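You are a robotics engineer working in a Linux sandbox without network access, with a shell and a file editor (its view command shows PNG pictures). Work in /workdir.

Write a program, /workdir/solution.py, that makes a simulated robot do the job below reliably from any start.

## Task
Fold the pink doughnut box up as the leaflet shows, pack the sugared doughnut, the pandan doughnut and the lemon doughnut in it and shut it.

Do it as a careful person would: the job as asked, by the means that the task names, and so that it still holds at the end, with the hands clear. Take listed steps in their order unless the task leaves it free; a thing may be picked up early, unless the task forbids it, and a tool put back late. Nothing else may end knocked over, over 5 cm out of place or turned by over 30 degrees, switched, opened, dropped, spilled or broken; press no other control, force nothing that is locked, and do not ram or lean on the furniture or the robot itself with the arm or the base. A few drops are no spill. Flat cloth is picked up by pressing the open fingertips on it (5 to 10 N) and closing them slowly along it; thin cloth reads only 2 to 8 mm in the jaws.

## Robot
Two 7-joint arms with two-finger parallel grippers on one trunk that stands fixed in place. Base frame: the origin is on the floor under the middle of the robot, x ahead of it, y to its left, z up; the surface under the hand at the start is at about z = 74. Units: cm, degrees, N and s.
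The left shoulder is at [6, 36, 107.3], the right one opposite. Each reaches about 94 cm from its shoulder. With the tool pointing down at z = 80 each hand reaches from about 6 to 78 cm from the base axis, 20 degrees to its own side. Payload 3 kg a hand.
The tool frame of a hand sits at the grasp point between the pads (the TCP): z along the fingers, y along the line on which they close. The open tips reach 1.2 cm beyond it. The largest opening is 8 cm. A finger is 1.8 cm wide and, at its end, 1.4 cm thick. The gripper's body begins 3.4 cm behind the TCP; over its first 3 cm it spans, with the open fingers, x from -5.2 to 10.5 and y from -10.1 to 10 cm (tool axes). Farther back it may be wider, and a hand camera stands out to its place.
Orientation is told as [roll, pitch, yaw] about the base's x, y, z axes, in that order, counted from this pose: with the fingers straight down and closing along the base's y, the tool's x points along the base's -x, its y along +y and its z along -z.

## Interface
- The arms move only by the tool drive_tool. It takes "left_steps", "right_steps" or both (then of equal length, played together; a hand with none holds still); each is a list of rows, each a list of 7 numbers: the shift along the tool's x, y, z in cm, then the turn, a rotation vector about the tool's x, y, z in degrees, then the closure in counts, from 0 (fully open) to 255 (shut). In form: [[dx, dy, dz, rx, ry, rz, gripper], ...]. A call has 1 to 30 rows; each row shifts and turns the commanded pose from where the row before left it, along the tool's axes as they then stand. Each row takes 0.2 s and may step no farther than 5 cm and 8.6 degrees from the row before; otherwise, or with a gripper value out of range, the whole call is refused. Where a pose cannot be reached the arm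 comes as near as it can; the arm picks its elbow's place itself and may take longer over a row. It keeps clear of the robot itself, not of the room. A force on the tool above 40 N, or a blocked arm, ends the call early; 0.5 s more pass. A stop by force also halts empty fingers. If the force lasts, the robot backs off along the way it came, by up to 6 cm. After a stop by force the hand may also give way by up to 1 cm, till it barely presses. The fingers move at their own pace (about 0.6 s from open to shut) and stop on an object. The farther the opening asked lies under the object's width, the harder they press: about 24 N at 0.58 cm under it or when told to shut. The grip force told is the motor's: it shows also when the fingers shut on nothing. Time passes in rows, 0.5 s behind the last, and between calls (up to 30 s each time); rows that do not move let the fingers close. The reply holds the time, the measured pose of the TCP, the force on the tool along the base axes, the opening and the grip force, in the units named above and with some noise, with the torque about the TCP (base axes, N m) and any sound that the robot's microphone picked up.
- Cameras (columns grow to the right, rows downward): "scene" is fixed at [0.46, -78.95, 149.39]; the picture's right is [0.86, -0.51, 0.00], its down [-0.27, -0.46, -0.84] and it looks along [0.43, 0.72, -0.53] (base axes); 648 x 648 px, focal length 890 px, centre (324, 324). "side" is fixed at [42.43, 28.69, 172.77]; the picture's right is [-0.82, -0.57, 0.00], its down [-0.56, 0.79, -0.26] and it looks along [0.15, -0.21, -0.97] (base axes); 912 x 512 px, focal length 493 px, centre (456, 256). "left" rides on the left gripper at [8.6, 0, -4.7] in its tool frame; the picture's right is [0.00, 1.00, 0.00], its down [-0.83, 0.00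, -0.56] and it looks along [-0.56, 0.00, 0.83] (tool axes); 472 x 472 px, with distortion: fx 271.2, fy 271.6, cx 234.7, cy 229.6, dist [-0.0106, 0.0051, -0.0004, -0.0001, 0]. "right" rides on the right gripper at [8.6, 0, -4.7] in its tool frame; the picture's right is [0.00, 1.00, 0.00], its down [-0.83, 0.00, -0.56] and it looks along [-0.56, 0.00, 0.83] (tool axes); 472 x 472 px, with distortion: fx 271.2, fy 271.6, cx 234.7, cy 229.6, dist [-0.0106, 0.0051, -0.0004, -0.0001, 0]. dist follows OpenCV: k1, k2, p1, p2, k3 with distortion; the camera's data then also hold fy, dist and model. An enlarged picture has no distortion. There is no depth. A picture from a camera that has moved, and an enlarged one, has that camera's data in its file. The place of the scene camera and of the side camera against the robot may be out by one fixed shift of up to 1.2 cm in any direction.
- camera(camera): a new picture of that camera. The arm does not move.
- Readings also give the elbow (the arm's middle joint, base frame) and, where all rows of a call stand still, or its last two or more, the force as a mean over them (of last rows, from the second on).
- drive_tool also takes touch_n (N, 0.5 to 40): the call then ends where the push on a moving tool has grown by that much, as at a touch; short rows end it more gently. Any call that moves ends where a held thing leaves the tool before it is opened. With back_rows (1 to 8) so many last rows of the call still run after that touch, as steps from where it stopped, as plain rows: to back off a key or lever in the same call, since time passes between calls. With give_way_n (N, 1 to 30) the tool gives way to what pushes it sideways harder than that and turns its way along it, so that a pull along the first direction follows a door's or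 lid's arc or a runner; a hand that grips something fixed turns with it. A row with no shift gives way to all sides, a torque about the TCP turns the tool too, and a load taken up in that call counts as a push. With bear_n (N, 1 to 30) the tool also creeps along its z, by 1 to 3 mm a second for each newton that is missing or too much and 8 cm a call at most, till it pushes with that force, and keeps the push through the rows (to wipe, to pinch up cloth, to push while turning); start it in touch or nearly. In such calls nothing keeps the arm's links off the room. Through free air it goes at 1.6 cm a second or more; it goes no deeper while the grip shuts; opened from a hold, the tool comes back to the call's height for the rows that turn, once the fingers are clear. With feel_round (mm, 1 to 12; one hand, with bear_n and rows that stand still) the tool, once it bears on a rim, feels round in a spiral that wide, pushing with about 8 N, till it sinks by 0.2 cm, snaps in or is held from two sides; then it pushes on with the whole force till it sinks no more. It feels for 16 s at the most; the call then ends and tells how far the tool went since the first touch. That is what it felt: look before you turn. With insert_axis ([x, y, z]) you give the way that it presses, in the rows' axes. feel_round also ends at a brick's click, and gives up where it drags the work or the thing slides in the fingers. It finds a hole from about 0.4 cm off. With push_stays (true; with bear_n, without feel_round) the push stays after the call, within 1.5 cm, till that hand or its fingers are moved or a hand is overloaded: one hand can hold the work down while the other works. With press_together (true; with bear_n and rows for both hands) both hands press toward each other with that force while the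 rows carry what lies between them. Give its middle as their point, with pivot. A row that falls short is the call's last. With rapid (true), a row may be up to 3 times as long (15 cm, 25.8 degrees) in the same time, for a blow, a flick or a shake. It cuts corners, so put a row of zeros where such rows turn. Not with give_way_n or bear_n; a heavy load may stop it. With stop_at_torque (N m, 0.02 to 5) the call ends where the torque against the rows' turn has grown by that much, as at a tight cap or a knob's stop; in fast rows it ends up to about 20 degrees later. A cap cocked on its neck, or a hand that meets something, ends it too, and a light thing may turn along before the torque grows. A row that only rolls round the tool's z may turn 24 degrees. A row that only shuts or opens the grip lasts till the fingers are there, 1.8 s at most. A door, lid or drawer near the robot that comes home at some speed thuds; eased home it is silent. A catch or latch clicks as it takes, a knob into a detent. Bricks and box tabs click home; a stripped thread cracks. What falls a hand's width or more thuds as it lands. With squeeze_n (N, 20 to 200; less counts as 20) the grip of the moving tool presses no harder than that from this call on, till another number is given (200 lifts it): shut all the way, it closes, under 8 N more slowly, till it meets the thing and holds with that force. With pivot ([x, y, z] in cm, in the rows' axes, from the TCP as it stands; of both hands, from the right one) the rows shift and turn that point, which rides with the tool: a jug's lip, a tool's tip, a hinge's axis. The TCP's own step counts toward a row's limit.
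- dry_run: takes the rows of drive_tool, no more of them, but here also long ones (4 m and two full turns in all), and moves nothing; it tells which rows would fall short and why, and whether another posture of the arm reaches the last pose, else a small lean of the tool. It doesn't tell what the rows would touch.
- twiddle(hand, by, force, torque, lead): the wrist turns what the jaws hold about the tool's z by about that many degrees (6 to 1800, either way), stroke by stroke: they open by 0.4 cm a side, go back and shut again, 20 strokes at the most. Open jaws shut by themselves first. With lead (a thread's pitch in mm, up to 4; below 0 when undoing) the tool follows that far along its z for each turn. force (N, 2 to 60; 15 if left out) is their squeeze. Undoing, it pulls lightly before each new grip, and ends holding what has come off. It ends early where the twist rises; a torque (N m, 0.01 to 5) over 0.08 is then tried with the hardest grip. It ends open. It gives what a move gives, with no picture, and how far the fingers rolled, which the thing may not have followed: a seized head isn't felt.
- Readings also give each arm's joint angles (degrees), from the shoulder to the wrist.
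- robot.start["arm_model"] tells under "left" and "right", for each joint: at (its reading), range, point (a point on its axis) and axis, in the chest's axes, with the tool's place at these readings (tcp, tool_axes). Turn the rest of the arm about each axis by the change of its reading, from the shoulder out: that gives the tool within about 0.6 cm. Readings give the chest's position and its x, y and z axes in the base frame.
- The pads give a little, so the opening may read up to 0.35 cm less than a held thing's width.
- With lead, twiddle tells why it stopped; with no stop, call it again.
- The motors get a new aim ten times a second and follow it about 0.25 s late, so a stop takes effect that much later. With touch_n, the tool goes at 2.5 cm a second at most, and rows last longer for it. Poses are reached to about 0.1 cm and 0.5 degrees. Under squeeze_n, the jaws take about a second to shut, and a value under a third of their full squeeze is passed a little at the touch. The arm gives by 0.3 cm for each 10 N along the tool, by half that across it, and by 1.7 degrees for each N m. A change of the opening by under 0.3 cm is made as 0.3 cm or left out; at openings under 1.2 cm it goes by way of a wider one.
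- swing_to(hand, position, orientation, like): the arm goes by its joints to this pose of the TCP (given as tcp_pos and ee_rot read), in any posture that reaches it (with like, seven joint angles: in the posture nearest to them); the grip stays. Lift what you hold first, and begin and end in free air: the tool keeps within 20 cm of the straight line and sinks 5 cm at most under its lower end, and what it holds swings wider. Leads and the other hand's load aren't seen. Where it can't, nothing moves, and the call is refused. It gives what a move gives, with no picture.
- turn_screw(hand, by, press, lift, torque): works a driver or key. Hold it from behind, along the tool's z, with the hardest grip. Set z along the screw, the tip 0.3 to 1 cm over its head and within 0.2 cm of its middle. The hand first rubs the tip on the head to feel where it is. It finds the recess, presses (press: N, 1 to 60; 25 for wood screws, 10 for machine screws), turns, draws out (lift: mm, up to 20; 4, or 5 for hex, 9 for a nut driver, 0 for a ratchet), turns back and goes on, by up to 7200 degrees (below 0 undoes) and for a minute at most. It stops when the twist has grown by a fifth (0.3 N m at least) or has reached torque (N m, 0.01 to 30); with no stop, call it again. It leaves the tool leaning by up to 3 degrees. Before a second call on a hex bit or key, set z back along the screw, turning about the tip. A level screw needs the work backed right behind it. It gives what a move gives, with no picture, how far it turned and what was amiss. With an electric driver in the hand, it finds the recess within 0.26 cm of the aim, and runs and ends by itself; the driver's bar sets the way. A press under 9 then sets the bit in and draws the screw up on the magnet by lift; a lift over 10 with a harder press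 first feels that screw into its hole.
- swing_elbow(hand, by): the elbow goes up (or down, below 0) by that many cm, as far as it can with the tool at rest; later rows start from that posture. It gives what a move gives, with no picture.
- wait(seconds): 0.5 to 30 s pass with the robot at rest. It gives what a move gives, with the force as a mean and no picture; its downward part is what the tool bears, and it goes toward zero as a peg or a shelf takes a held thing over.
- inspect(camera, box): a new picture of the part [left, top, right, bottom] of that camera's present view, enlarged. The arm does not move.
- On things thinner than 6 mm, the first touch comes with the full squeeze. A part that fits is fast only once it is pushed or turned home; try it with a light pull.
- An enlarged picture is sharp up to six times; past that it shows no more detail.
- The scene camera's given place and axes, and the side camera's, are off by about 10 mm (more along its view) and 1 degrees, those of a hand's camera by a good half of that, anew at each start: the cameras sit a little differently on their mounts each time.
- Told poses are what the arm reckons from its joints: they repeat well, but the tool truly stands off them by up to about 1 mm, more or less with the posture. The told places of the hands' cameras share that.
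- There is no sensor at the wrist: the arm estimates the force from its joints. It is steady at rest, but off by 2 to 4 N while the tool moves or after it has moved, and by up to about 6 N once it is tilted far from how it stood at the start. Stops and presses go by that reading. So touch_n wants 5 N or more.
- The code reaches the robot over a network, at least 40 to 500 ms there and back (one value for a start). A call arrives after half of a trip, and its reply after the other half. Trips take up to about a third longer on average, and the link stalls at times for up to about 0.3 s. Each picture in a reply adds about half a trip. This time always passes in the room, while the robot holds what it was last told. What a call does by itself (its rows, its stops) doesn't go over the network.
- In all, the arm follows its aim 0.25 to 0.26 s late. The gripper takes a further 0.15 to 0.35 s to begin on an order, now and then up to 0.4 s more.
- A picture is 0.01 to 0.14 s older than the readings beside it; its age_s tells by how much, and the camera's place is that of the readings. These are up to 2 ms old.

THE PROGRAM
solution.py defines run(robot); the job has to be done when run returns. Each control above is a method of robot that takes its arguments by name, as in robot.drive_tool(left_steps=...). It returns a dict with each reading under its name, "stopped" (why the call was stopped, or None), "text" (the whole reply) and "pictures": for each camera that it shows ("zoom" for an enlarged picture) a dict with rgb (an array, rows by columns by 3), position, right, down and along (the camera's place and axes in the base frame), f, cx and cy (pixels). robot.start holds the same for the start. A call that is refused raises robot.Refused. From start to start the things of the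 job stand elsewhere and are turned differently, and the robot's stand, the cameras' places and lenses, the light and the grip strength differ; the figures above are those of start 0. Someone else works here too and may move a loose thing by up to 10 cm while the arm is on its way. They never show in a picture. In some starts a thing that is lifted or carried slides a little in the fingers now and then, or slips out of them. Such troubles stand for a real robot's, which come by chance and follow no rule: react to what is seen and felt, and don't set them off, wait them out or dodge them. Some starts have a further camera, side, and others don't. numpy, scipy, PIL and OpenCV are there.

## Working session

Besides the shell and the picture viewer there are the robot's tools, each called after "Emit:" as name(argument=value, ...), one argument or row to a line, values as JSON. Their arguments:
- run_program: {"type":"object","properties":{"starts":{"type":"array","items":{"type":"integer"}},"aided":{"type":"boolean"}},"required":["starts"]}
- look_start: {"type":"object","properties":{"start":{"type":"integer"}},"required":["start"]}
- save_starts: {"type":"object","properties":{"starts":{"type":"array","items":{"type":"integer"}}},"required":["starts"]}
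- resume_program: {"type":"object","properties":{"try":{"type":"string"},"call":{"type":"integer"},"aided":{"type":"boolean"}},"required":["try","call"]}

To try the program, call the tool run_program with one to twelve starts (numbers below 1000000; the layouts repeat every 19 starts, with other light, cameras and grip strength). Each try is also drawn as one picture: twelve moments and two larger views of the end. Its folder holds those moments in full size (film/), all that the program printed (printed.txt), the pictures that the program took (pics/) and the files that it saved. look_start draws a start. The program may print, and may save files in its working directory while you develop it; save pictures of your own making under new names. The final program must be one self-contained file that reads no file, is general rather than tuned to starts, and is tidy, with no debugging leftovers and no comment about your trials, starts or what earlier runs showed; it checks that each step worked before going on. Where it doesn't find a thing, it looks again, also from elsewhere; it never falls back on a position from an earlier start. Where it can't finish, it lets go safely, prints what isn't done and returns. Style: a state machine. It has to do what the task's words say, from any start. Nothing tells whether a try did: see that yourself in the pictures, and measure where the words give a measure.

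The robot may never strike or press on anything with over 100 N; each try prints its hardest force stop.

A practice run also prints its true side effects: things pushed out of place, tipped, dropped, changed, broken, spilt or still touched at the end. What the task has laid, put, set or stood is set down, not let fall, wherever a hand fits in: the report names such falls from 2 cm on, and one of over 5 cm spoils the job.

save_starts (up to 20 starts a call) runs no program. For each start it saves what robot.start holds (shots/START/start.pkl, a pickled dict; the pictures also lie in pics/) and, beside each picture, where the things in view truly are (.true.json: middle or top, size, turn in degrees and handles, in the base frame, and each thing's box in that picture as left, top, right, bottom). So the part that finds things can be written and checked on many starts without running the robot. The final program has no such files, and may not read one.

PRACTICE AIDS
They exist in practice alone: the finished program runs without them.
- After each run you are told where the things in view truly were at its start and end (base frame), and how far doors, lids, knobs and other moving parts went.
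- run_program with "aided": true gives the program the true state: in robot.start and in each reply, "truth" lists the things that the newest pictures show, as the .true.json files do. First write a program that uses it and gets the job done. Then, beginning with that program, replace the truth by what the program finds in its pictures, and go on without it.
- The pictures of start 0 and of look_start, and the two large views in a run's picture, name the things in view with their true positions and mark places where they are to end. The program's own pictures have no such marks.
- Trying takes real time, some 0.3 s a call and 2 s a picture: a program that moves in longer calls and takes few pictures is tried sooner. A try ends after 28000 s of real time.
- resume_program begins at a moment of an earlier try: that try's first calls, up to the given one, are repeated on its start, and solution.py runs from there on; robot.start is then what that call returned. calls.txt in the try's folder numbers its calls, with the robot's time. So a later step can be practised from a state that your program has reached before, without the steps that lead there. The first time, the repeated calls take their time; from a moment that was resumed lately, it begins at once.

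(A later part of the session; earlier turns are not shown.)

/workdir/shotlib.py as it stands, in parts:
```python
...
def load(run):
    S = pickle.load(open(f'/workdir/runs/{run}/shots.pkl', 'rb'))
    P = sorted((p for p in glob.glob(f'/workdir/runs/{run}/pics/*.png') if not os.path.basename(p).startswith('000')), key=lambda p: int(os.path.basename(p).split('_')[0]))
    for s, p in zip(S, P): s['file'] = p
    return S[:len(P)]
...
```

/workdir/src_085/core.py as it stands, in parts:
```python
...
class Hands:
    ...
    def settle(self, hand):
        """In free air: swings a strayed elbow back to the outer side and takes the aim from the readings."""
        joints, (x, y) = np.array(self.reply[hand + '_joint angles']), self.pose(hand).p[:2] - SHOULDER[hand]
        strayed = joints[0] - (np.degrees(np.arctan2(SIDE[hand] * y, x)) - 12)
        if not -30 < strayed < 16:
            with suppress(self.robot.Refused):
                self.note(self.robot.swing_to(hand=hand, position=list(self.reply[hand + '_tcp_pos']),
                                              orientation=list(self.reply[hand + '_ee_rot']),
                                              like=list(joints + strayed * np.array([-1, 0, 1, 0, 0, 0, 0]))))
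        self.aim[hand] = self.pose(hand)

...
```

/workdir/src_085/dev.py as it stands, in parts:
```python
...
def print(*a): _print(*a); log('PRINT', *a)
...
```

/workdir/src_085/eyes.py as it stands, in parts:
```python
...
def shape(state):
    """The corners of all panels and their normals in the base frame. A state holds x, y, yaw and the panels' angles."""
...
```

View /tmp/fin_085.png

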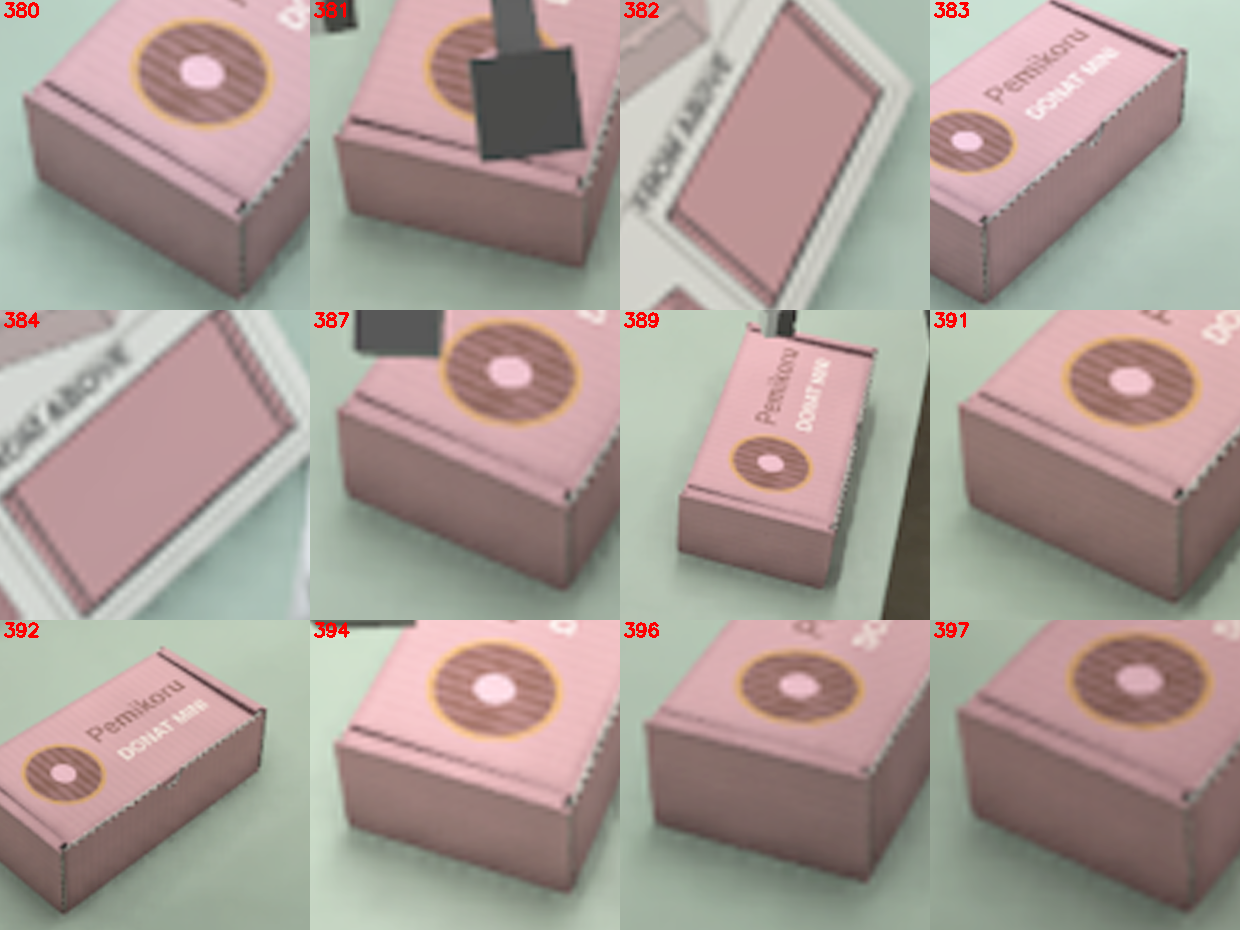

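```bash
cd /workdir; ls runs/085_start382/pics | head -6; python3 -c "
import cv2;print(cv2.imread('runs/085_start382/film/11_1211s.png').shape)"; cat runs/085_start382/pics/000_scene.json | head -c 600
cat > /tmp/fin.py <<'E'
import sys,glob,os,json,numpy as np,cv2
run=sys.argv[1]; tiles=[]
for d in sorted(glob.glob(f'runs/{run}_start*')):
    im=cv2.imread(sorted(glob.glob(d+'/film/11_*.png'))[0]); c=json.load(open(d+'/pics/000_scene.json'))
    q=np.array([c['right'],c['down'],c['along']])@(np.array([49,22,77.])-c['position']); k=im.shape[0]/(2*c['cy'])
    cx,cy=k*(c['f']*q[:2]/q[2]+[c['cx'],c['cy']]); r=k*c['f']*17/q[2]; size=310
    M=np.array([[size/2/r,0,size/2-cx*size/2/r],[0,size/2/r,size/2-cy*size/2/r]])
    t=np.clip(255*(cv2.warpAffine(im,M,(size,size),flags=cv2.INTER_CUBIC)/255.)**.65,0,255).astype(np.uint8)
    cv2.putText(t,d[-3:],(3,16),0,.6,(0,0,255),2); tiles.append(t)
while len(tiles)%4: tiles.append(0*tiles[0])
cv2.imwrite(f'/tmp/fin_{run}.png',np.vstack([np.hstack(tiles[i:i+4]) for i in range(0,len(tiles),4)]))
E
python3 /tmp/fin.py 085
```

```text
000_left.json
000_left.png
000_right.json
000_right.png
000_scene.json
000_scene.png
(400, 640, 3)
{"position": [39.68, 61.72, 157.45], "right": [-0.9841, -0.1775, 0.0], "down": [-0.1385, 0.7676, -0.6258], "along": [0.1111, -0.6158, -0.78], "f": 575.3, "cx": 324.0, "cy": 324.0, "age_s": 0.096}
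```

View /tmp/fin_085.png

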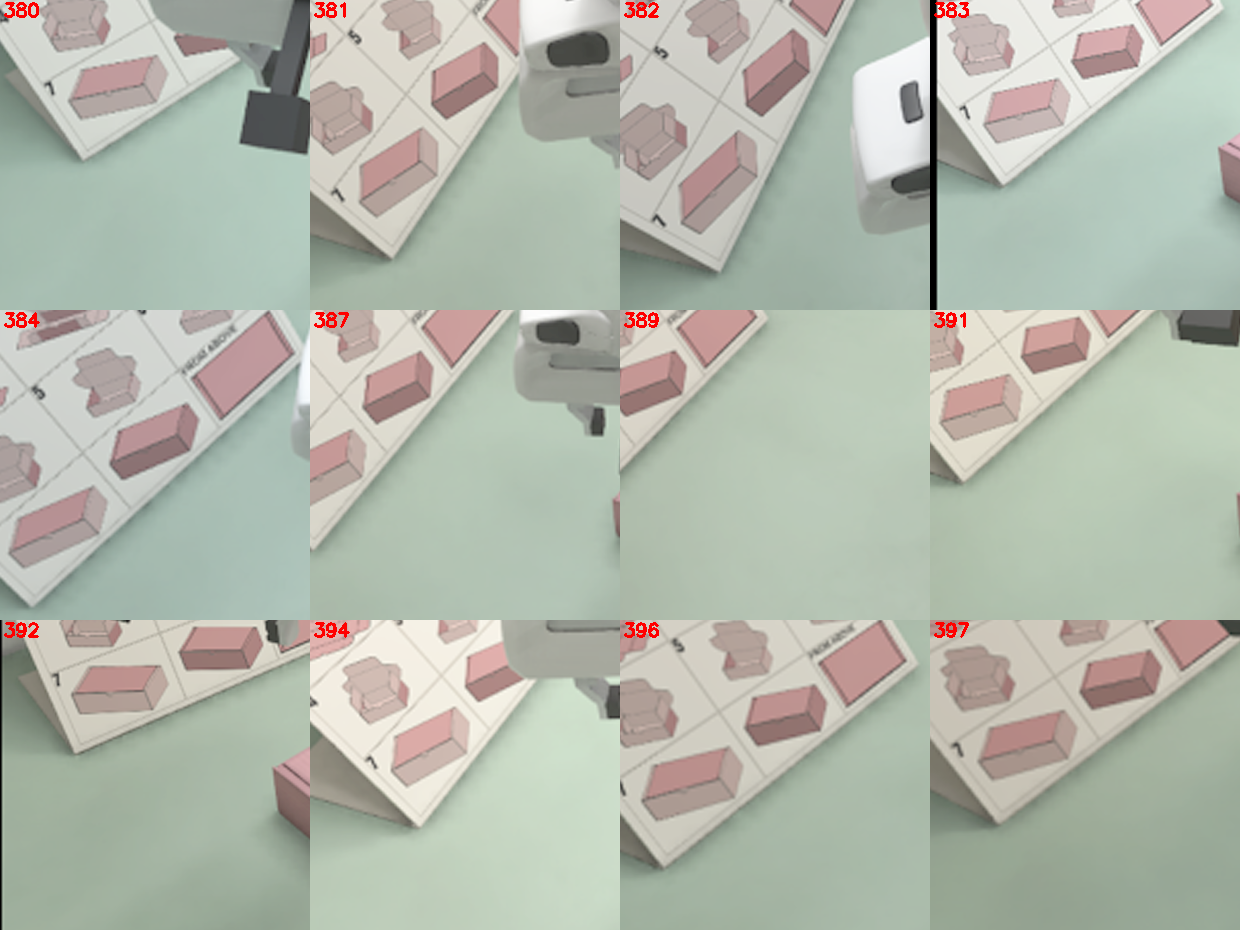

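```bash
cd /workdir; sed -i 's/; r=k\*c/; cx+=120; r=k*c/' /tmp/fin.py; python3 /tmp/fin.py 085
```

```text
(no output)
```

View /tmp/fin_085.png

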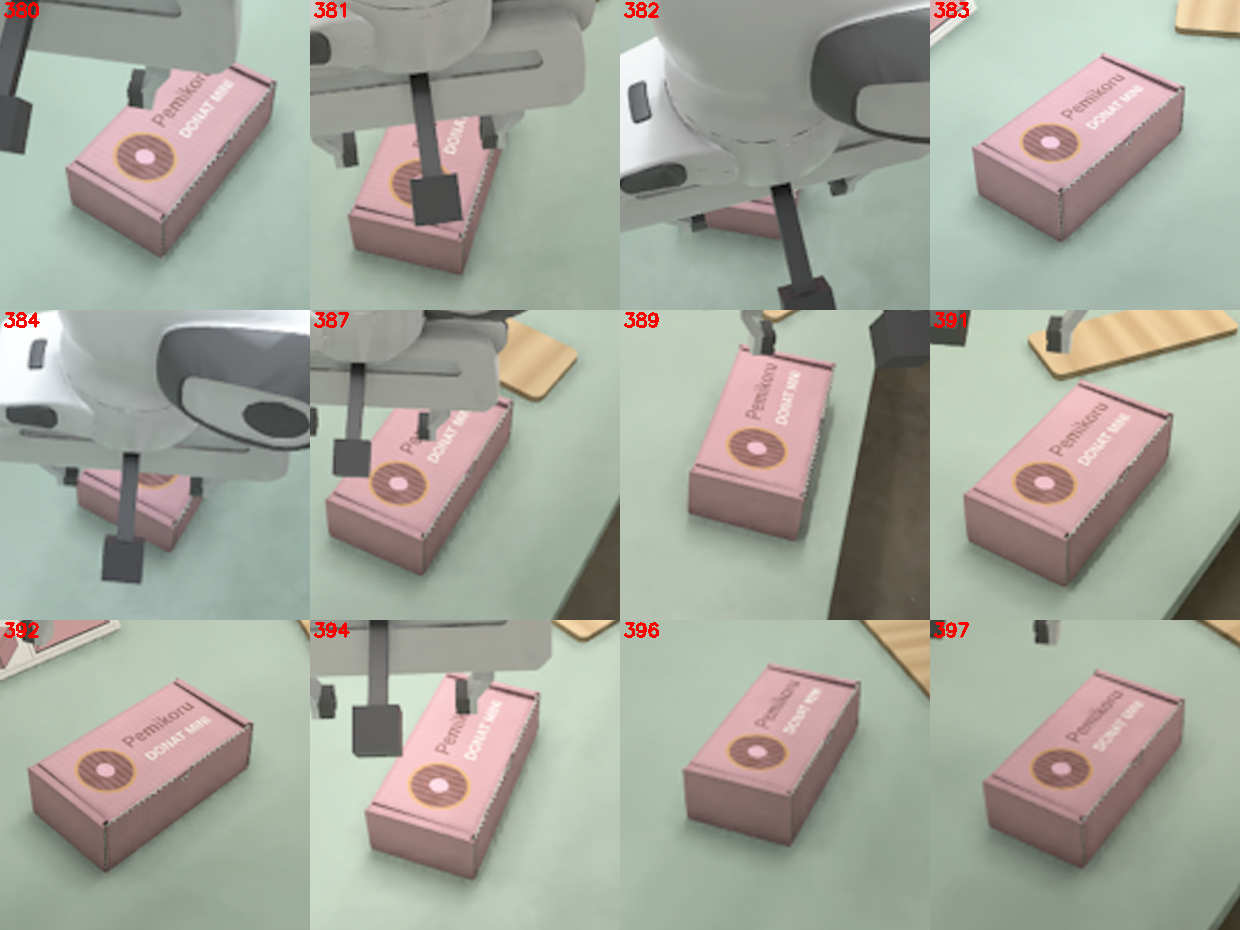

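```bash
cd /workdir; cmp solution.py solution_085.py && echo same
```

```text
same
```

Emit:
run_program(
  starts=[404,405,407,409,412,414,417,400,401,402,403,408],
)

```text
start 404: the program ran to its end; ended at 1142 s after 431 calls; force stops 0; side effects: none; picture: runs/086_start404/film.png
truly, at the start (base frame, cm): pink doughnut box middle [43.1, 25.9, 74.1], turned -90.0 degrees; sugared doughnut middle [41.5, -21.7, 76.3], turned -46.0 degrees; pink doughnut box inside top [43.5, 25.9, 74.3], turned -90.0 degrees; pandan doughnut middle [47.8, -15.5, 76.3], turned -46.0 degrees; lemon doughnut middle [54.1, -9.4, 76.3], turned -46.0 degrees; serving board middle [47.8, -15.5, 74.6], turned -46.0 degrees; pink doughnut box left back ear middle [51.8, 38.9, 74.1], turned to 0.0 degrees (shut 90.0, open 0.0); pink doughnut box back wall middle [52.0, 25.9, 74.1], turned to -0.0 degrees (shut 90.0, open 0.0); pink doughnut box left outer wall middle [43.0, 40.0, 74.1], turned to -0.0 degrees (shut 90.0, open 0.0); pink doughnut box left wall top middle [43.0, 43.6, 74.1], turned to 0.0 degrees (shut 90.0, open 0.0); pink doughnut box left lid wing middle [60.7, 38.1, 74.1], turned to 0.0 degrees (shut 90.0, open 0.0); pink doughnut box lid middle [60.7, 26.0, 74.1], turned to -0.0 degrees (shut 90.0, open 0.0); pink doughnut box left inner wall middle [43.0, 47.1, 74.1], turned to 0.0 degrees (shut 90.0, open 0.0); pink doughnut box left front ear middle [34.2, 38.8, 74.1], turned to -0.0 degrees (shut 90.0, open 0.0); pink doughnut box front wall middle [34.2, 25.8, 74.1], turned to 0.0 degrees (shut 90.0, open 0.0); pink doughnut box right inner wall middle [43.2, 4.7, 74.1], turned to 0.0 degrees (shut 90.0, open 0.0)
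truly, at the end (base frame, cm): pink doughnut box middle [50.0, 19.9, 74.1], turned -91.0 degrees; pink doughnut box inside top [50.4, 19.9, 74.3], turned -91.0 degrees; pandan doughnut middle [48.4, 23.9, 75.4], turned -46.0 degrees; lemon doughnut middle [48.1, 15.6, 75.4], turned -46.0 degrees; pink doughnut box left wall top middle [50.1, 30.4, 80.7], turned to 83.1 degrees (shut 90.0, open 0.0); pink doughnut box right wall top middle [49.8, 9.4, 80.7], turned to 83.7 degrees (shut 90.0, open 0.0); pink doughnut box left front ear middle [46.9, 30.5, 77.3], turned to 89.5 degrees (shut 90.0, open 0.0); pink doughnut box left lid wing middle [50.2, 29.4, 78.0], turned to 94.2 degrees (shut 90.0, open 0.0); pink doughnut box left outer wall middle [50.1, 30.8, 77.4], turned to 89.6 degrees (shut 90.0, open 0.0); pink doughnut box right front ear middle [46.7, 9.5, 77.3], turned to 89.5 degrees (shut 90.0, open 0.0); pink doughnut box right lid wing middle [50.0, 10.3, 78.0], turned to 90.6 degrees (shut 90.0, open 0.0); pink doughnut box left inner wall middle [50.1, 30.1, 77.5], turned to 96.3 degrees (shut 90.0, open 0.0); pink doughnut box right outer wall middle [49.8, 9.1, 77.4], turned to 89.6 degrees (shut 90.0, open 0.0); pink doughnut box right inner wall middle [49.8, 9.8, 77.5], turned to 95.6 degrees (shut 90.0, open 0.0); pink doughnut box left back ear middle [53.2, 30.4, 77.2], turned to 89.5 degrees (shut 90.0, open 0.0); pink doughnut box right back ear middle [52.9, 9.4, 77.2], turned to 89.5 degrees (shut 90.0, open 0.0)
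truly, parts that move: pink doughnut box left back ear turns from 90 (shut) to 0 (open) degrees: 0 at the start, -24.7 to 146.6 on the way, 89.5 at the end; pink doughnut box back wall turns from 90 (shut) to 0 (open) degrees: -0 at the start, -0 to 146.5 on the way, 91.2 at the end; pink doughnut box left outer wall turns from 90 (shut) to 0 (open) degrees: -0 at the start, -0 to 90.4 on the way, 89.6 at the end; pink doughnut box left wall top turns from 90 (shut) to 0 (open) degrees: 0 at the start, 0 to 99.4 on the way, 83.1 at the end; pink doughnut box left lid wing turns from 90 (shut) to 0 (open) degrees: 0 at the start, 0 to 157.5 on the way, 94.2 at the end; pink doughnut box lid turns from 90 (shut) to 0 (open) degrees: -0 at the start, -72.7 to 91.2 on the way, 91.2 at the end; pink doughnut box left inner wall turns from 90 (shut) to 0 (open) degrees: 0 at the start, 0 to 108 on the way, 96.3 at the end; pink doughnut box left front ear turns from 90 (shut) to 0 (open) degrees: -0 at the start, -22.2 to 158.3 on the way, 89.5 at the end
The box is folded, packed and shut.

start 405: the program ran to its end; ended at 1212 s after 512 calls; force stops 1, the hardest at 40 N; side effects: none; picture: runs/086_start405/film.png
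truly, at the start (base frame, cm): pink doughnut box middle [51.3, 22.4, 74.1], turned -108.0 degrees; sugared doughnut middle [46.9, -8.8, 76.3], turned -121.0 degrees; pink doughnut box inside top [51.7, 22.3, 74.3], turned -108.0 degrees; pandan doughnut middle [54.5, -13.3, 76.3], turned -121.0 degrees; lemon doughnut middle [62.1, -17.8, 76.3], turned -121.0 degrees; serving board middle [54.5, -13.3, 74.6], turned -121.0 degrees; yellow t-shirt middle [77.0, -37.2, 77.6], its own corners (two of the hem, then the upper outer ends) [[85.0, -37.2, 74.2], [77.7, -38.3, 74.2], [72.3, -28.0, 74.1], [82.5, -45.5, 74.1]], the middle of its top edge [68.7, -35.9, 74.5], 19% lying open; pink doughnut box left outer wall middle [55.7, 35.8, 74.1], turned to -0.0 degrees (shut 90.0, open 0.0); pink doughnut box left front ear middle [47.0, 37.5, 74.1], turned to -0.0 degrees (shut 90.0, open 0.0); pink doughnut box front wall middle [42.9, 25.2, 74.1], turned to 0.0 degrees (shut 90.0, open 0.0); pink doughnut box right lid wing middle [64.3, 5.4, 74.1], turned to 0.0 degrees (shut 90.0, open 0.0); pink doughnut box left wall top middle [56.8, 39.2, 74.1], turned to 0.0 degrees (shut 90.0, open 0.0); pink doughnut box left back ear middle [63.7, 32.0, 74.1], turned to 0.0 degrees (shut 90.0, open 0.0); pink doughnut box back wall middle [59.8, 19.6, 74.1], turned to -0.0 degrees (shut 90.0, open 0.0); pink doughnut box left inner wall middle [57.9, 42.6, 74.1], turned to 0.0 degrees (shut 90.0, open 0.0); pink doughnut box right back ear middle [55.6, 7.3, 74.1], turned to 0.0 degrees (shut 90.0, open 0.0)
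truly, at the end (base frame, cm): pink doughnut box middle [49.6, 20.4, 74.1], turned -89.0 degrees; sugared doughnut middle [50.9, 20.4, 75.4], turned -120.0 degrees; pink doughnut box inside top [50.0, 20.4, 74.3], turned -89.0 degrees; pandan doughnut middle [47.5, 24.6, 75.4], turned -120.0 degrees; pink doughnut box left wall top middle [49.4, 30.9, 80.7], turned to 88.2 degrees (shut 90.0, open 0.0); pink doughnut box right wall top middle [49.7, 9.8, 80.7], turned to 83.7 degrees (shut 90.0, open 0.0); pink doughnut box left front ear middle [46.3, 30.8, 77.3], turned to 89.5 degrees (shut 90.0, open 0.0); pink doughnut box left lid wing middle [49.6, 30.0, 78.0], turned to 91.5 degrees (shut 90.0, open 0.0); pink doughnut box right front ear middle [46.5, 9.8, 77.3], turned to 89.6 degrees (shut 90.0, open 0.0); pink doughnut box right lid wing middle [49.8, 10.7, 78.0], turned to 90.8 degrees (shut 90.0, open 0.0); pink doughnut box left outer wall middle [49.4, 31.2, 77.4], turned to 89.6 degrees (shut 90.0, open 0.0); pink doughnut box right outer wall middle [49.7, 9.5, 77.4], turned to 89.6 degrees (shut 90.0, open 0.0); pink doughnut box left inner wall middle [49.4, 30.5, 77.5], turned to 91.2 degrees (shut 90.0, open 0.0); pink doughnut box right inner wall middle [49.7, 10.2, 77.5], turned to 95.6 degrees (shut 90.0, open 0.0); pink doughnut box left back ear middle [52.5, 30.9, 77.2], turned to 89.5 degrees (shut 90.0, open 0.0); pink doughnut box right back ear middle [52.8, 9.9, 77.2], turned to 89.5 degrees (shut 90.0, open 0.0)
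truly, parts that move: pink doughnut box left outer wall turns from 90 (shut) to 0 (open) degrees: -0 at the start, -0 to 90.4 on the way, 89.6 at the end; pink doughnut box left front ear turns from 90 (shut) to 0 (open) degrees: -0 at the start, -14.7 to 154.6 on the way, 89.5 at the end; pink doughnut box front wall turns from 90 (shut) to 0 (open) degrees: 0 at the start, 0 to 142 on the way, 89.2 at the end; pink doughnut box right lid wing turns from 90 (shut) to 0 (open) degrees: 0 at the start, 0 to 152.2 on the way, 90.8 at the end; pink doughnut box left wall top turns from 90 (shut) to 0 (open) degrees: 0 at the start, 0 to 99.1 on the way, 88.2 at the end; pink doughnut box left back ear turns from 90 (shut) to 0 (open) degrees: 0 at the start, -26 to 136.7 on the way, 89.5 at the end; pink doughnut box back wall turns from 90 (shut) to 0 (open) degrees: -0 at the start, -0 to 146.9 on the way, 91.2 at the end; pink doughnut box left inner wall turns from 90 (shut) to 0 (open) degrees: 0 at the start, 0 to 110.8 on the way, 91.2 at the end
raise_front: the panel "front" stands at -0 degrees
The box is folded, packed and shut.

start 407: the program ran to its end; ended at 1417 s after 584 calls; force stops 0; side effects: none; picture: runs/086_start407/film.png
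truly, at the start (base frame, cm): pink doughnut box middle [47.8, 19.6, 74.1], turned -115.0 degrees; sugared doughnut middle [36.5, -15.0, 76.3], turned -118.0 degrees; pink doughnut box inside top [48.2, 19.4, 74.3], turned -115.0 degrees; pandan doughnut middle [44.3, -19.1, 76.3], turned -118.0 degrees; lemon doughnut middle [52.1, -23.2, 76.3], turned -118.0 degrees; pink doughnut box left back ear middle [61.2, 27.7, 74.1], turned to 0.0 degrees (shut 90.0, open 0.0); pink doughnut box back wall middle [56.0, 15.9, 74.1], turned to -0.0 degrees (shut 90.0, open 0.0); pink doughnut box left outer wall middle [53.7, 32.4, 74.1], turned to -0.0 degrees (shut 90.0, open 0.0); pink doughnut box left lid wing middle [68.9, 23.2, 74.1], turned to 0.0 degrees (shut 90.0, open 0.0); pink doughnut box left wall top middle [55.2, 35.6, 74.1], turned to 0.0 degrees (shut 90.0, open 0.0); pink doughnut box lid middle [63.9, 12.2, 74.1], turned to -0.0 degrees (shut 90.0, open 0.0); serving board middle [44.3, -19.1, 74.6], turned -118.0 degrees; pink doughnut box left inner wall middle [56.7, 38.9, 74.1], turned to 0.0 degrees (shut 90.0, open 0.0); pink doughnut box left front ear middle [45.3, 35.0, 74.1], turned to -0.0 degrees (shut 90.0, open 0.0); yellow t-shirt middle [72.0, -42.1, 77.6], its own corners (two of the hem, then the upper outer ends) [[80.0, -42.2, 74.2], [72.8, -43.2, 74.2], [67.3, -32.9, 74.1], [77.5, -50.5, 74.1]], the middle of its top edge [63.7, -40.8, 74.5], 19% lying open; pink doughnut box front wall middle [39.8, 23.3, 74.1], turned to 0.0 degrees (shut 90.0, open 0.0)
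truly, at the end (base frame, cm): pink doughnut box middle [49.3, 20.7, 74.1], turned -92.0 degrees; sugared doughnut middle [51.1, 20.5, 75.4], turned -120.0 degrees; pink doughnut box inside top [49.7, 20.7, 74.3], turned -92.0 degrees; pandan doughnut middle [47.7, 24.7, 75.4], turned -120.0 degrees; lemon doughnut middle [47.2, 16.5, 75.4], turned -120.0 degrees; pink doughnut box left wall top middle [49.8, 31.2, 80.7], turned to 81.8 degrees (shut 90.0, open 0.0); pink doughnut box right wall top middle [48.9, 10.2, 80.7], turned to 82.8 degrees (shut 90.0, open 0.0); pink doughnut box left front ear middle [46.6, 31.3, 77.3], turned to 89.5 degrees (shut 90.0, open 0.0); pink doughnut box left lid wing middle [49.9, 30.3, 78.0], turned to 91.9 degrees (shut 90.0, open 0.0); pink doughnut box right lid wing middle [49.0, 11.1, 78.0], turned to 91.3 degrees (shut 90.0, open 0.0); pink doughnut box right front ear middle [45.7, 10.3, 77.3], turned to 89.5 degrees (shut 90.0, open 0.0); pink doughnut box left outer wall middle [49.8, 31.5, 77.4], turned to 89.6 degrees (shut 90.0, open 0.0); pink doughnut box right outer wall middle [48.9, 9.9, 77.4], turned to 89.6 degrees (shut 90.0, open 0.0); pink doughnut box left inner wall middle [49.8, 30.8, 77.5], turned to 97.5 degrees (shut 90.0, open 0.0); pink doughnut box right inner wall middle [48.9, 10.6, 77.5], turned to 96.6 degrees (shut 90.0, open 0.0); pink doughnut box right back ear middle [52.0, 10.1, 77.2], turned to 89.5 degrees (shut 90.0, open 0.0)
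truly, parts that move: pink doughnut box left back ear turns from 90 (shut) to 0 (open) degrees: 0 at the start, -27.7 to 141.1 on the way, 89.5 at the end; pink doughnut box back wall turns from 90 (shut) to 0 (open) degrees: -0 at the start, -0 to 147.4 on the way, 91.2 at the end; pink doughnut box left outer wall turns from 90 (shut) to 0 (open) degrees: -0 at the start, -0 to 90.5 on the way, 89.6 at the end; pink doughnut box left lid wing turns from 90 (shut) to 0 (open) degrees: 0 at the start, 0 to 153.7 on the way, 91.9 at the end; pink doughnut box left wall top turns from 90 (shut) to 0 (open) degrees: 0 at the start, 0 to 99.2 on the way, 81.8 at the end; pink doughnut box lid turns from 90 (shut) to 0 (open) degrees: -0 at the start, -69.8 to 91.2 on the way, 91.2 at the end; pink doughnut box left inner wall turns from 90 (shut) to 0 (open) degrees: 0 at the start, 0 to 110.1 on the way, 97.5 at the end; pink doughnut box left front ear turns from 90 (shut) to 0 (open) degrees: -0 at the start, -20.1 to 159.6 on the way, 89.5 at the end
side_wall left: the panel "left outer" stands at 51 degrees
side_wall left: the panel "left outer" stands at 51 degrees
The box is folded, packed and shut.

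start 409: the program ran to its end; ended at 1214 s after 443 calls; force stops 0; side effects: none; picture: runs/086_start409/film.png
truly, at the start (base frame, cm): pink doughnut box middle [54.4, 26.0, 74.1], turned -108.0 degrees; sugared doughnut middle [68.9, -17.8, 76.3], turned 68.0 degrees; pink doughnut box inside top [54.8, 25.9, 74.3], turned -108.0 degrees; pandan doughnut middle [60.7, -14.5, 76.3], turned 68.0 degrees; lemon doughnut middle [52.5, -11.3, 76.3], turned 68.0 degrees; pink doughnut box back wall middle [62.9, 23.3, 74.1], turned to -0.0 degrees (shut 90.0, open 0.0); pink doughnut box left back ear middle [66.8, 35.7, 74.1], turned to 0.0 degrees (shut 90.0, open 0.0); pink doughnut box left outer wall middle [58.8, 39.4, 74.1], turned to -0.0 degrees (shut 90.0, open 0.0); pink doughnut box lid middle [71.2, 20.6, 74.1], turned to -0.0 degrees (shut 90.0, open 0.0); pink doughnut box left lid wing middle [75.0, 32.1, 74.1], turned to 0.0 degrees (shut 90.0, open 0.0); pink doughnut box left wall top middle [59.9, 42.8, 74.1], turned to 0.0 degrees (shut 90.0, open 0.0); pink doughnut box front wall middle [46.0, 28.8, 74.1], turned to 0.0 degrees (shut 90.0, open 0.0); serving board middle [60.7, -14.5, 74.6], turned 68.0 degrees; pink doughnut box right back ear middle [58.7, 11.0, 74.1], turned to 0.0 degrees (shut 90.0, open 0.0); pink doughnut box left front ear middle [50.1, 41.1, 74.1], turned to -0.0 degrees (shut 90.0, open 0.0); pink doughnut box left inner wall middle [61.0, 46.2, 74.1], turned to 0.0 degrees (shut 90.0, open 0.0)
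truly, at the end (base frame, cm): pink doughnut box middle [50.1, 20.3, 74.1], turned -90.0 degrees; sugared doughnut middle [51.5, 20.1, 75.4], turned 70.0 degrees; pink doughnut box inside top [50.5, 20.3, 74.3], turned -90.0 degrees; pandan doughnut middle [48.3, 24.4, 75.4], turned 69.0 degrees; lemon doughnut middle [48.2, 16.1, 75.4], turned 69.0 degrees; pink doughnut box left wall top middle [50.1, 30.8, 80.7], turned to 88.6 degrees (shut 90.0, open 0.0); pink doughnut box right wall top middle [50.1, 9.8, 80.6], turned to 90.6 degrees (shut 90.0, open 0.0); pink doughnut box left front ear middle [46.9, 30.8, 77.3], turned to 89.5 degrees (shut 90.0, open 0.0); pink doughnut box left lid wing middle [50.2, 29.9, 78.0], turned to 91.8 degrees (shut 90.0, open 0.0); pink doughnut box right front ear middle [46.9, 9.8, 77.3], turned to 89.5 degrees (shut 90.0, open 0.0); pink doughnut box right lid wing middle [50.2, 10.6, 78.0], turned to 91.0 degrees (shut 90.0, open 0.0); pink doughnut box left outer wall middle [50.1, 31.1, 77.4], turned to 89.6 degrees (shut 90.0, open 0.0); pink doughnut box right outer wall middle [50.1, 9.4, 77.4], turned to 89.6 degrees (shut 90.0, open 0.0); pink doughnut box left inner wall middle [50.1, 30.4, 77.5], turned to 90.8 degrees (shut 90.0, open 0.0); pink doughnut box right inner wall middle [50.1, 10.1, 77.4], turned to 88.8 degrees (shut 90.0, open 0.0); pink doughnut box left back ear middle [53.1, 30.8, 77.2], turned to 89.5 degrees (shut 90.0, open 0.0)
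truly, parts that move: pink doughnut box back wall turns from 90 (shut) to 0 (open) degrees: -0 at the start, -0 to 147.2 on the way, 91.2 at the end; pink doughnut box left back ear turns from 90 (shut) to 0 (open) degrees: 0 at the start, -27 to 138.9 on the way, 89.5 at the end; pink doughnut box left outer wall turns from 90 (shut) to 0 (open) degrees: -0 at the start, -0 to 90.4 on the way, 89.6 at the end; pink doughnut box lid turns from 90 (shut) to 0 (open) degrees: -0 at the start, -70.3 to 91.2 on the way, 91.2 at the end; pink doughnut box left lid wing turns from 90 (shut) to 0 (open) degrees: 0 at the start, 0 to 153.5 on the way, 91.8 at the end; pink doughnut box left wall top turns from 90 (shut) to 0 (open) degrees: 0 at the start, -0.1 to 98.9 on the way, 88.6 at the end; pink doughnut box front wall turns from 90 (shut) to 0 (open) degrees: 0 at the start, 0 to 146.2 on the way, 89.2 at the end; pink doughnut box right back ear turns from 90 (shut) to 0 (open) degrees: 0 at the start, -27 to 138.4 on the way, 89.5 at the end
The box is folded, packed and shut.

start 412: the program ran to its end; ended at 1105 s after 412 calls; force stops 1, the hardest at 40 N; side effects: none; picture: runs/086_start412/film.png
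truly, at the start (base frame, cm): pink doughnut box middle [43.2, 23.1, 74.1], turned -99.0 degrees; sugared doughnut middle [35.0, -21.2, 76.3], turned -118.0 degrees; pink doughnut box inside top [43.6, 23.0, 74.3], turned -99.0 degrees; pandan doughnut middle [42.8, -25.2, 76.3], turned -118.0 degrees; lemon doughnut middle [50.6, -29.3, 76.3], turned -118.0 degrees; pink doughnut box left lid wing middle [62.6, 32.2, 74.1], turned to 0.0 degrees (shut 90.0, open 0.0); pink doughnut box left back ear middle [54.0, 34.5, 74.1], turned to 0.0 degrees (shut 90.0, open 0.0); pink doughnut box lid middle [60.7, 20.2, 74.1], turned to -0.0 degrees (shut 90.0, open 0.0); pink doughnut box back wall middle [52.0, 21.6, 74.1], turned to -0.0 degrees (shut 90.0, open 0.0); pink doughnut box tuck flap middle [68.9, 18.9, 74.1], turned to -0.0 degrees (shut 90.0, open 0.0); serving board middle [42.8, -25.2, 74.6], turned -118.0 degrees; pink doughnut box left outer wall middle [45.5, 37.0, 74.1], turned to -0.0 degrees (shut 90.0, open 0.0); leaflet middle [87.6, 21.4, 87.3], turned -89.0 degrees; pink doughnut box left wall top middle [46.1, 40.5, 74.1], turned to 0.0 degrees (shut 90.0, open 0.0); pink doughnut box left inner wall middle [46.7, 44.0, 74.1], turned to 0.0 degrees (shut 90.0, open 0.0); pink doughnut box right lid wing middle [58.7, 8.3, 74.1], turned to 0.0 degrees (shut 90.0, open 0.0)
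truly, at the end (base frame, cm): pink doughnut box middle [49.6, 20.4, 74.1], turned -85.0 degrees; sugared doughnut middle [50.8, 20.5, 75.4], turned -112.0 degrees; pink doughnut box inside top [50.0, 20.5, 74.3], turned -85.0 degrees; pandan doughnut middle [47.3, 24.5, 75.4], turned -112.0 degrees; pink doughnut box left wall top middle [48.6, 30.9, 80.7], turned to 82.0 degrees (shut 90.0, open 0.0); pink doughnut box right wall top middle [50.6, 10.0, 80.7], turned to 81.0 degrees (shut 90.0, open 0.0); pink doughnut box left lid wing middle [48.8, 30.0, 78.0], turned to 93.2 degrees (shut 90.0, open 0.0); pink doughnut box left outer wall middle [48.6, 31.2, 77.4], turned to 89.6 degrees (shut 90.0, open 0.0); pink doughnut box left front ear middle [45.4, 30.6, 77.3], turned to 89.5 degrees (shut 90.0, open 0.0); pink doughnut box left inner wall middle [48.6, 30.5, 77.5], turned to 97.4 degrees (shut 90.0, open 0.0); pink doughnut box right front ear middle [47.4, 9.7, 77.3], turned to 89.6 degrees (shut 90.0, open 0.0); pink doughnut box right lid wing middle [50.6, 10.9, 78.0], turned to 92.1 degrees (shut 90.0, open 0.0); pink doughnut box right outer wall middle [50.6, 9.6, 77.4], turned to 89.6 degrees (shut 90.0, open 0.0); pink doughnut box right inner wall middle [50.5, 10.3, 77.6], turned to 98.3 degrees (shut 90.0, open 0.0); pink doughnut box left back ear middle [51.7, 31.2, 77.2], turned to 89.5 degrees (shut 90.0, open 0.0); pink doughnut box right back ear middle [53.6, 10.3, 77.2], turned to 89.5 degrees (shut 90.0, open 0.0)
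truly, parts that move: pink doughnut box left lid wing turns from 90 (shut) to 0 (open) degrees: 0 at the start, 0 to 155.9 on the way, 93.2 at the end; pink doughnut box left back ear turns from 90 (shut) to 0 (open) degrees: 0 at the start, -25.4 to 133.8 on the way, 89.5 at the end; pink doughnut box lid turns from 90 (shut) to 0 (open) degrees: -0 at the start, -70.6 to 91.2 on the way, 91.2 at the end; pink doughnut box back wall turns from 90 (shut) to 0 (open) degrees: -0 at the start, -0 to 146.7 on the way, 91.2 at the end; pink doughnut box tuck flap turns from 90 (shut) to 0 (open) degrees: -0 at the start, -1.8 to 126.5 on the way, 88.5 at the end; pink doughnut box left outer wall turns from 90 (shut) to 0 (open) degrees: -0 at the start, -0 to 90.3 on the way, 89.6 at the end; pink doughnut box left wall top turns from 90 (shut) to 0 (open) degrees: 0 at the start, 0 to 98.4 on the way, 82 at the end; pink doughnut box left inner wall turns from 90 (shut) to 0 (open) degrees: 0 at the start, 0 to 111.1 on the way, 97.4 at the end
The box is folded, packed and shut.

start 414: the program ran to its end; ended at 1125 s after 413 calls; force stops 0; side effects: none; picture: runs/086_start414/film.png
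truly, at the start (base frame, cm): pink doughnut box middle [48.1, 13.5, 74.1], turned -71.0 degrees; sugared doughnut middle [54.5, -24.4, 76.3], turned -102.0 degrees; pink doughnut box inside top [48.5, 13.7, 74.3], turned -71.0 degrees; pandan doughnut middle [63.1, -26.2, 76.3], turned -102.0 degrees; lemon doughnut middle [71.7, -28.0, 76.3], turned -102.0 degrees; pink doughnut box back wall middle [56.5, 16.5, 74.1], turned to -0.0 degrees (shut 90.0, open 0.0); pink doughnut box lid middle [64.8, 19.3, 74.1], turned to -0.0 degrees (shut 90.0, open 0.0); pink doughnut box right lid wing middle [68.8, 7.9, 74.1], turned to 0.0 degrees (shut 90.0, open 0.0); pink doughnut box right back ear middle [60.7, 4.1, 74.1], turned to 0.0 degrees (shut 90.0, open 0.0); pink doughnut box tuck flap middle [72.7, 22.1, 74.1], turned to -0.0 degrees (shut 90.0, open 0.0); pink doughnut box right outer wall middle [52.7, 0.2, 74.1], turned to -0.0 degrees (shut 90.0, open 0.0); pink doughnut box right wall top middle [53.9, -3.2, 74.1], turned to 0.0 degrees (shut 90.0, open 0.0); pink doughnut box left lid wing middle [60.8, 30.8, 74.1], turned to 0.0 degrees (shut 90.0, open 0.0); pink doughnut box left back ear middle [52.1, 28.7, 74.1], turned to 0.0 degrees (shut 90.0, open 0.0); pink doughnut box right inner wall middle [55.1, -6.5, 74.1], turned to 0.0 degrees (shut 90.0, open 0.0); pink doughnut box front wall middle [39.7, 10.6, 74.1], turned to 0.0 degrees (shut 90.0, open 0.0)
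truly, at the end (base frame, cm): pink doughnut box middle [50.1, 20.2, 74.1], turned -91.0 degrees; sugared doughnut middle [51.6, 20.0, 75.4], turned -105.0 degrees; pink doughnut box inside top [50.5, 20.2, 74.3], turned -91.0 degrees; pandan doughnut middle [48.3, 24.4, 75.4], turned -101.0 degrees; lemon doughnut middle [48.0, 16.1, 75.4], turned -104.0 degrees; pink doughnut box right wall top middle [50.0, 9.6, 80.7], turned to 81.5 degrees (shut 90.0, open 0.0); pink doughnut box left wall top middle [50.3, 30.7, 80.7], turned to 88.6 degrees (shut 90.0, open 0.0); pink doughnut box left front ear middle [47.1, 30.7, 77.3], turned to 89.5 degrees (shut 90.0, open 0.0); pink doughnut box left lid wing middle [50.4, 29.8, 78.0], turned to 91.6 degrees (shut 90.0, open 0.0); pink doughnut box right front ear middle [46.8, 9.7, 77.3], turned to 89.5 degrees (shut 90.0, open 0.0); pink doughnut box right lid wing middle [50.1, 10.5, 78.0], turned to 91.2 degrees (shut 90.0, open 0.0); pink doughnut box left outer wall middle [50.3, 31.0, 77.4], turned to 89.6 degrees (shut 90.0, open 0.0); pink doughnut box right outer wall middle [50.0, 9.3, 77.4], turned to 89.6 degrees (shut 90.0, open 0.0); pink doughnut box right inner wall middle [50.0, 10.0, 77.6], turned to 97.8 degrees (shut 90.0, open 0.0); pink doughnut box left inner wall middle [50.3, 30.3, 77.5], turned to 90.7 degrees (shut 90.0, open 0.0); pink doughnut box right back ear middle [53.1, 9.6, 77.2], turned to 89.5 degrees (shut 90.0, open 0.0)
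truly, parts that move: pink doughnut box back wall turns from 90 (shut) to 0 (open) degrees: -0 at the start, -0 to 145.9 on the way, 91.2 at the end; pink doughnut box lid turns from 90 (shut) to 0 (open) degrees: -0 at the start, -72 to 91.2 on the way, 91.2 at the end; pink doughnut box right lid wing turns from 90 (shut) to 0 (open) degrees: 0 at the start, 0 to 152.8 on the way, 91.2 at the end; pink doughnut box right back ear turns from 90 (shut) to 0 (open) degrees: 0 at the start, -22.9 to 130.2 on the way, 89.5 at the end; pink doughnut box tuck flap turns from 90 (shut) to 0 (open) degrees: -0 at the start, -1.7 to 126.7 on the way, 88.5 at the end; pink doughnut box right outer wall turns from 90 (shut) to 0 (open) degrees: -0 at the start, -1.4 to 90.4 on the way, 89.6 at the end; pink doughnut box right wall top turns from 90 (shut) to 0 (open) degrees: 0 at the start, -0.6 to 99.3 on the way, 81.5 at the end; pink doughnut box left lid wing turns from 90 (shut) to 0 (open) degrees: 0 at the start, -0.1 to 153.4 on the way, 91.6 at the end
The box is folded, packed and shut.

start 417: the program ran to its end; ended at 1511 s after 571 calls; force stops 0; side effects: none; picture: runs/086_start417/film.png
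truly, at the start (base frame, cm): pink doughnut box middle [50.6, 24.2, 74.1], turned -56.0 degrees; sugared doughnut middle [51.1, -20.0, 76.3], turned -26.0 degrees; pink doughnut box inside top [50.9, 24.4, 74.3], turned -56.0 degrees; pandan doughnut middle [54.9, -12.1, 76.3], turned -26.0 degrees; lemon doughnut middle [58.7, -4.2, 76.3], turned -26.0 degrees; serving board middle [54.9, -12.1, 74.6], turned -26.0 degrees; pink doughnut box back wall middle [58.0, 29.1, 74.1], turned to -0.0 degrees (shut 90.0, open 0.0); pink doughnut box lid middle [65.3, 34.0, 74.1], turned to -0.0 degrees (shut 90.0, open 0.0); pink doughnut box front wall middle [43.2, 19.3, 74.1], turned to 0.0 degrees (shut 90.0, open 0.0); pink doughnut box right back ear middle [65.1, 18.3, 74.1], turned to 0.0 degrees (shut 90.0, open 0.0); pink doughnut box left back ear middle [50.7, 39.9, 74.1], turned to 0.0 degrees (shut 90.0, open 0.0); pink doughnut box right outer wall middle [58.5, 12.5, 74.1], turned to -0.0 degrees (shut 90.0, open 0.0); pink doughnut box left outer wall middle [42.8, 35.9, 74.1], turned to -0.0 degrees (shut 90.0, open 0.0); pink doughnut box right front ear middle [50.6, 8.5, 74.1], turned to -0.0 degrees (shut 90.0, open 0.0); pink doughnut box right lid wing middle [72.0, 24.0, 74.1], turned to 0.0 degrees (shut 90.0, open 0.0); pink doughnut box left lid wing middle [58.6, 44.1, 74.1], turned to 0.0 degrees (shut 90.0, open 0.0)
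truly, at the end (base frame, cm): pink doughnut box middle [49.9, 20.2, 74.1], turned -90.0 degrees; sugared doughnut middle [51.3, 20.1, 75.4], turned -26.0 degrees; pink doughnut box inside top [50.3, 20.2, 74.3], turned -90.0 degrees; pandan doughnut middle [47.8, 24.3, 75.4], turned -27.0 degrees; lemon doughnut middle [47.8, 16.0, 75.4], turned -45.0 degrees; pink doughnut box left wall top middle [49.8, 30.8, 80.7], turned to 82.2 degrees (shut 90.0, open 0.0); pink doughnut box right wall top middle [50.0, 9.7, 80.7], turned to 81.5 degrees (shut 90.0, open 0.0); pink doughnut box left lid wing middle [49.9, 29.8, 78.1], turned to 93.4 degrees (shut 90.0, open 0.0); pink doughnut box left front ear middle [46.6, 30.7, 77.3], turned to 89.5 degrees (shut 90.0, open 0.0); pink doughnut box right front ear middle [46.8, 9.7, 77.3], turned to 89.5 degrees (shut 90.0, open 0.0); pink doughnut box right lid wing middle [50.0, 10.6, 78.1], turned to 92.1 degrees (shut 90.0, open 0.0); pink doughnut box left outer wall middle [49.8, 31.1, 77.4], turned to 89.6 degrees (shut 90.0, open 0.0); pink doughnut box left inner wall middle [49.8, 30.4, 77.5], turned to 97.1 degrees (shut 90.0, open 0.0); pink doughnut box right outer wall middle [50.0, 9.4, 77.4], turned to 89.6 degrees (shut 90.0, open 0.0); pink doughnut box right inner wall middle [49.9, 10.1, 77.6], turned to 97.8 degrees (shut 90.0, open 0.0); pink doughnut box left back ear middle [52.9, 30.8, 77.2], turned to 89.5 degrees (shut 90.0, open 0.0)
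truly, parts that move: pink doughnut box back wall turns from 90 (shut) to 0 (open) degrees: -0 at the start, -0 to 146.2 on the way, 91.2 at the end; pink doughnut box lid turns from 90 (shut) to 0 (open) degrees: -0 at the start, -71.4 to 90.6 on the way, 90.5 at the end; pink doughnut box front wall turns from 90 (shut) to 0 (open) degrees: 0 at the start, 0 to 145.4 on the way, 89.2 at the end; pink doughnut box right back ear turns from 90 (shut) to 0 (open) degrees: 0 at the start, -24 to 131.2 on the way, 89.5 at the end; pink doughnut box left back ear turns from 90 (shut) to 0 (open) degrees: 0 at the start, -24 to 143 on the way, 89.5 at the end; pink doughnut box right outer wall turns from 90 (shut) to 0 (open) degrees: -0 at the start, -1.4 to 90.4 on the way, 89.6 at the end; pink doughnut box left outer wall turns from 90 (shut) to 0 (open) degrees: -0 at the start, -0 to 90.4 on the way, 89.6 at the end; pink doughnut box right front ear turns from 90 (shut) to 0 (open) degrees: -0 at the start, -25 to 157.2 on the way, 89.5 at the end
side_wall right: the panel "right outer" stands at 51 degrees
The box is folded, packed and shut.

start 400: the program ran to its end; ended at 1092 s after 411 calls; force stops 0; side effects: none; picture: runs/086_start400/film.png
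truly, at the start (base frame, cm): pink doughnut box middle [45.2, 28.8, 74.1], turned -116.0 degrees; sugared doughnut middle [43.2, -13.2, 76.3], turned 177.0 degrees; pink doughnut box inside top [45.6, 28.6, 74.3], turned -116.0 degrees; pandan doughnut middle [42.6, -21.9, 76.3], turned 177.0 degrees; lemon doughnut middle [42.1, -30.7, 76.3], turned 177.0 degrees; serving board middle [42.6, -21.9, 74.6], turned 177.0 degrees; pink doughnut box left back ear middle [58.8, 36.7, 74.1], turned to 0.0 degrees (shut 90.0, open 0.0); yellow t-shirt middle [72.0, -42.1, 77.6], its own corners (two of the hem, then the upper outer ends) [[80.0, -42.2, 74.2], [72.8, -43.2, 74.2], [67.3, -32.9, 74.1], [77.5, -50.5, 74.1]], the middle of its top edge [63.7, -40.8, 74.5], 19% lying open; pink doughnut box back wall middle [53.3, 24.9, 74.1], turned to -0.0 degrees (shut 90.0, open 0.0); pink doughnut box left outer wall middle [51.4, 41.5, 74.1], turned to -0.0 degrees (shut 90.0, open 0.0); pink doughnut box left wall top middle [52.9, 44.7, 74.1], turned to 0.0 degrees (shut 90.0, open 0.0); pink doughnut box left lid wing middle [66.4, 32.0, 74.1], turned to 0.0 degrees (shut 90.0, open 0.0); pink doughnut box lid middle [61.1, 21.1, 74.1], turned to -0.0 degrees (shut 90.0, open 0.0); pink doughnut box left inner wall middle [54.5, 47.9, 74.1], turned to 0.0 degrees (shut 90.0, open 0.0); pink doughnut box left front ear middle [43.0, 44.3, 74.1], turned to -0.0 degrees (shut 90.0, open 0.0); pink doughnut box front wall middle [37.2, 32.6, 74.1], turned to 0.0 degrees (shut 90.0, open 0.0)
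truly, at the end (base frame, cm): pink doughnut box middle [50.5, 23.2, 74.1], turned -87.0 degrees; sugared doughnut middle [51.9, 22.9, 75.4], turned -180.0 degrees; pink doughnut box inside top [50.9, 23.2, 74.3], turned -87.0 degrees; pandan doughnut middle [48.5, 26.9, 75.4], turned -179.0 degrees; lemon doughnut middle [48.6, 18.7, 75.4], turned -178.0 degrees; pink doughnut box left wall top middle [50.0, 33.7, 80.7], turned to 88.0 degrees (shut 90.0, open 0.0); pink doughnut box right wall top middle [51.1, 12.7, 80.7], turned to 82.8 degrees (shut 90.0, open 0.0); pink doughnut box left lid wing middle [50.1, 32.9, 78.0], turned to 89.1 degrees (shut 90.0, open 0.0); pink doughnut box left front ear middle [46.8, 33.5, 77.3], turned to 89.5 degrees (shut 90.0, open 0.0); pink doughnut box left outer wall middle [49.9, 34.0, 77.4], turned to 89.6 degrees (shut 90.0, open 0.0); pink doughnut box left inner wall middle [50.0, 33.3, 77.5], turned to 91.3 degrees (shut 90.0, open 0.0); pink doughnut box right front ear middle [47.9, 12.5, 77.3], turned to 89.5 degrees (shut 90.0, open 0.0); pink doughnut box right lid wing middle [51.1, 13.5, 78.0], turned to 90.6 degrees (shut 90.0, open 0.0); pink doughnut box right outer wall middle [51.1, 12.3, 77.4], turned to 89.6 degrees (shut 90.0, open 0.0); pink doughnut box right inner wall middle [51.0, 13.0, 77.5], turned to 96.5 degrees (shut 90.0, open 0.0); pink doughnut box left back ear middle [53.0, 33.8, 77.2], turned to 89.5 degrees (shut 90.0, open 0.0)
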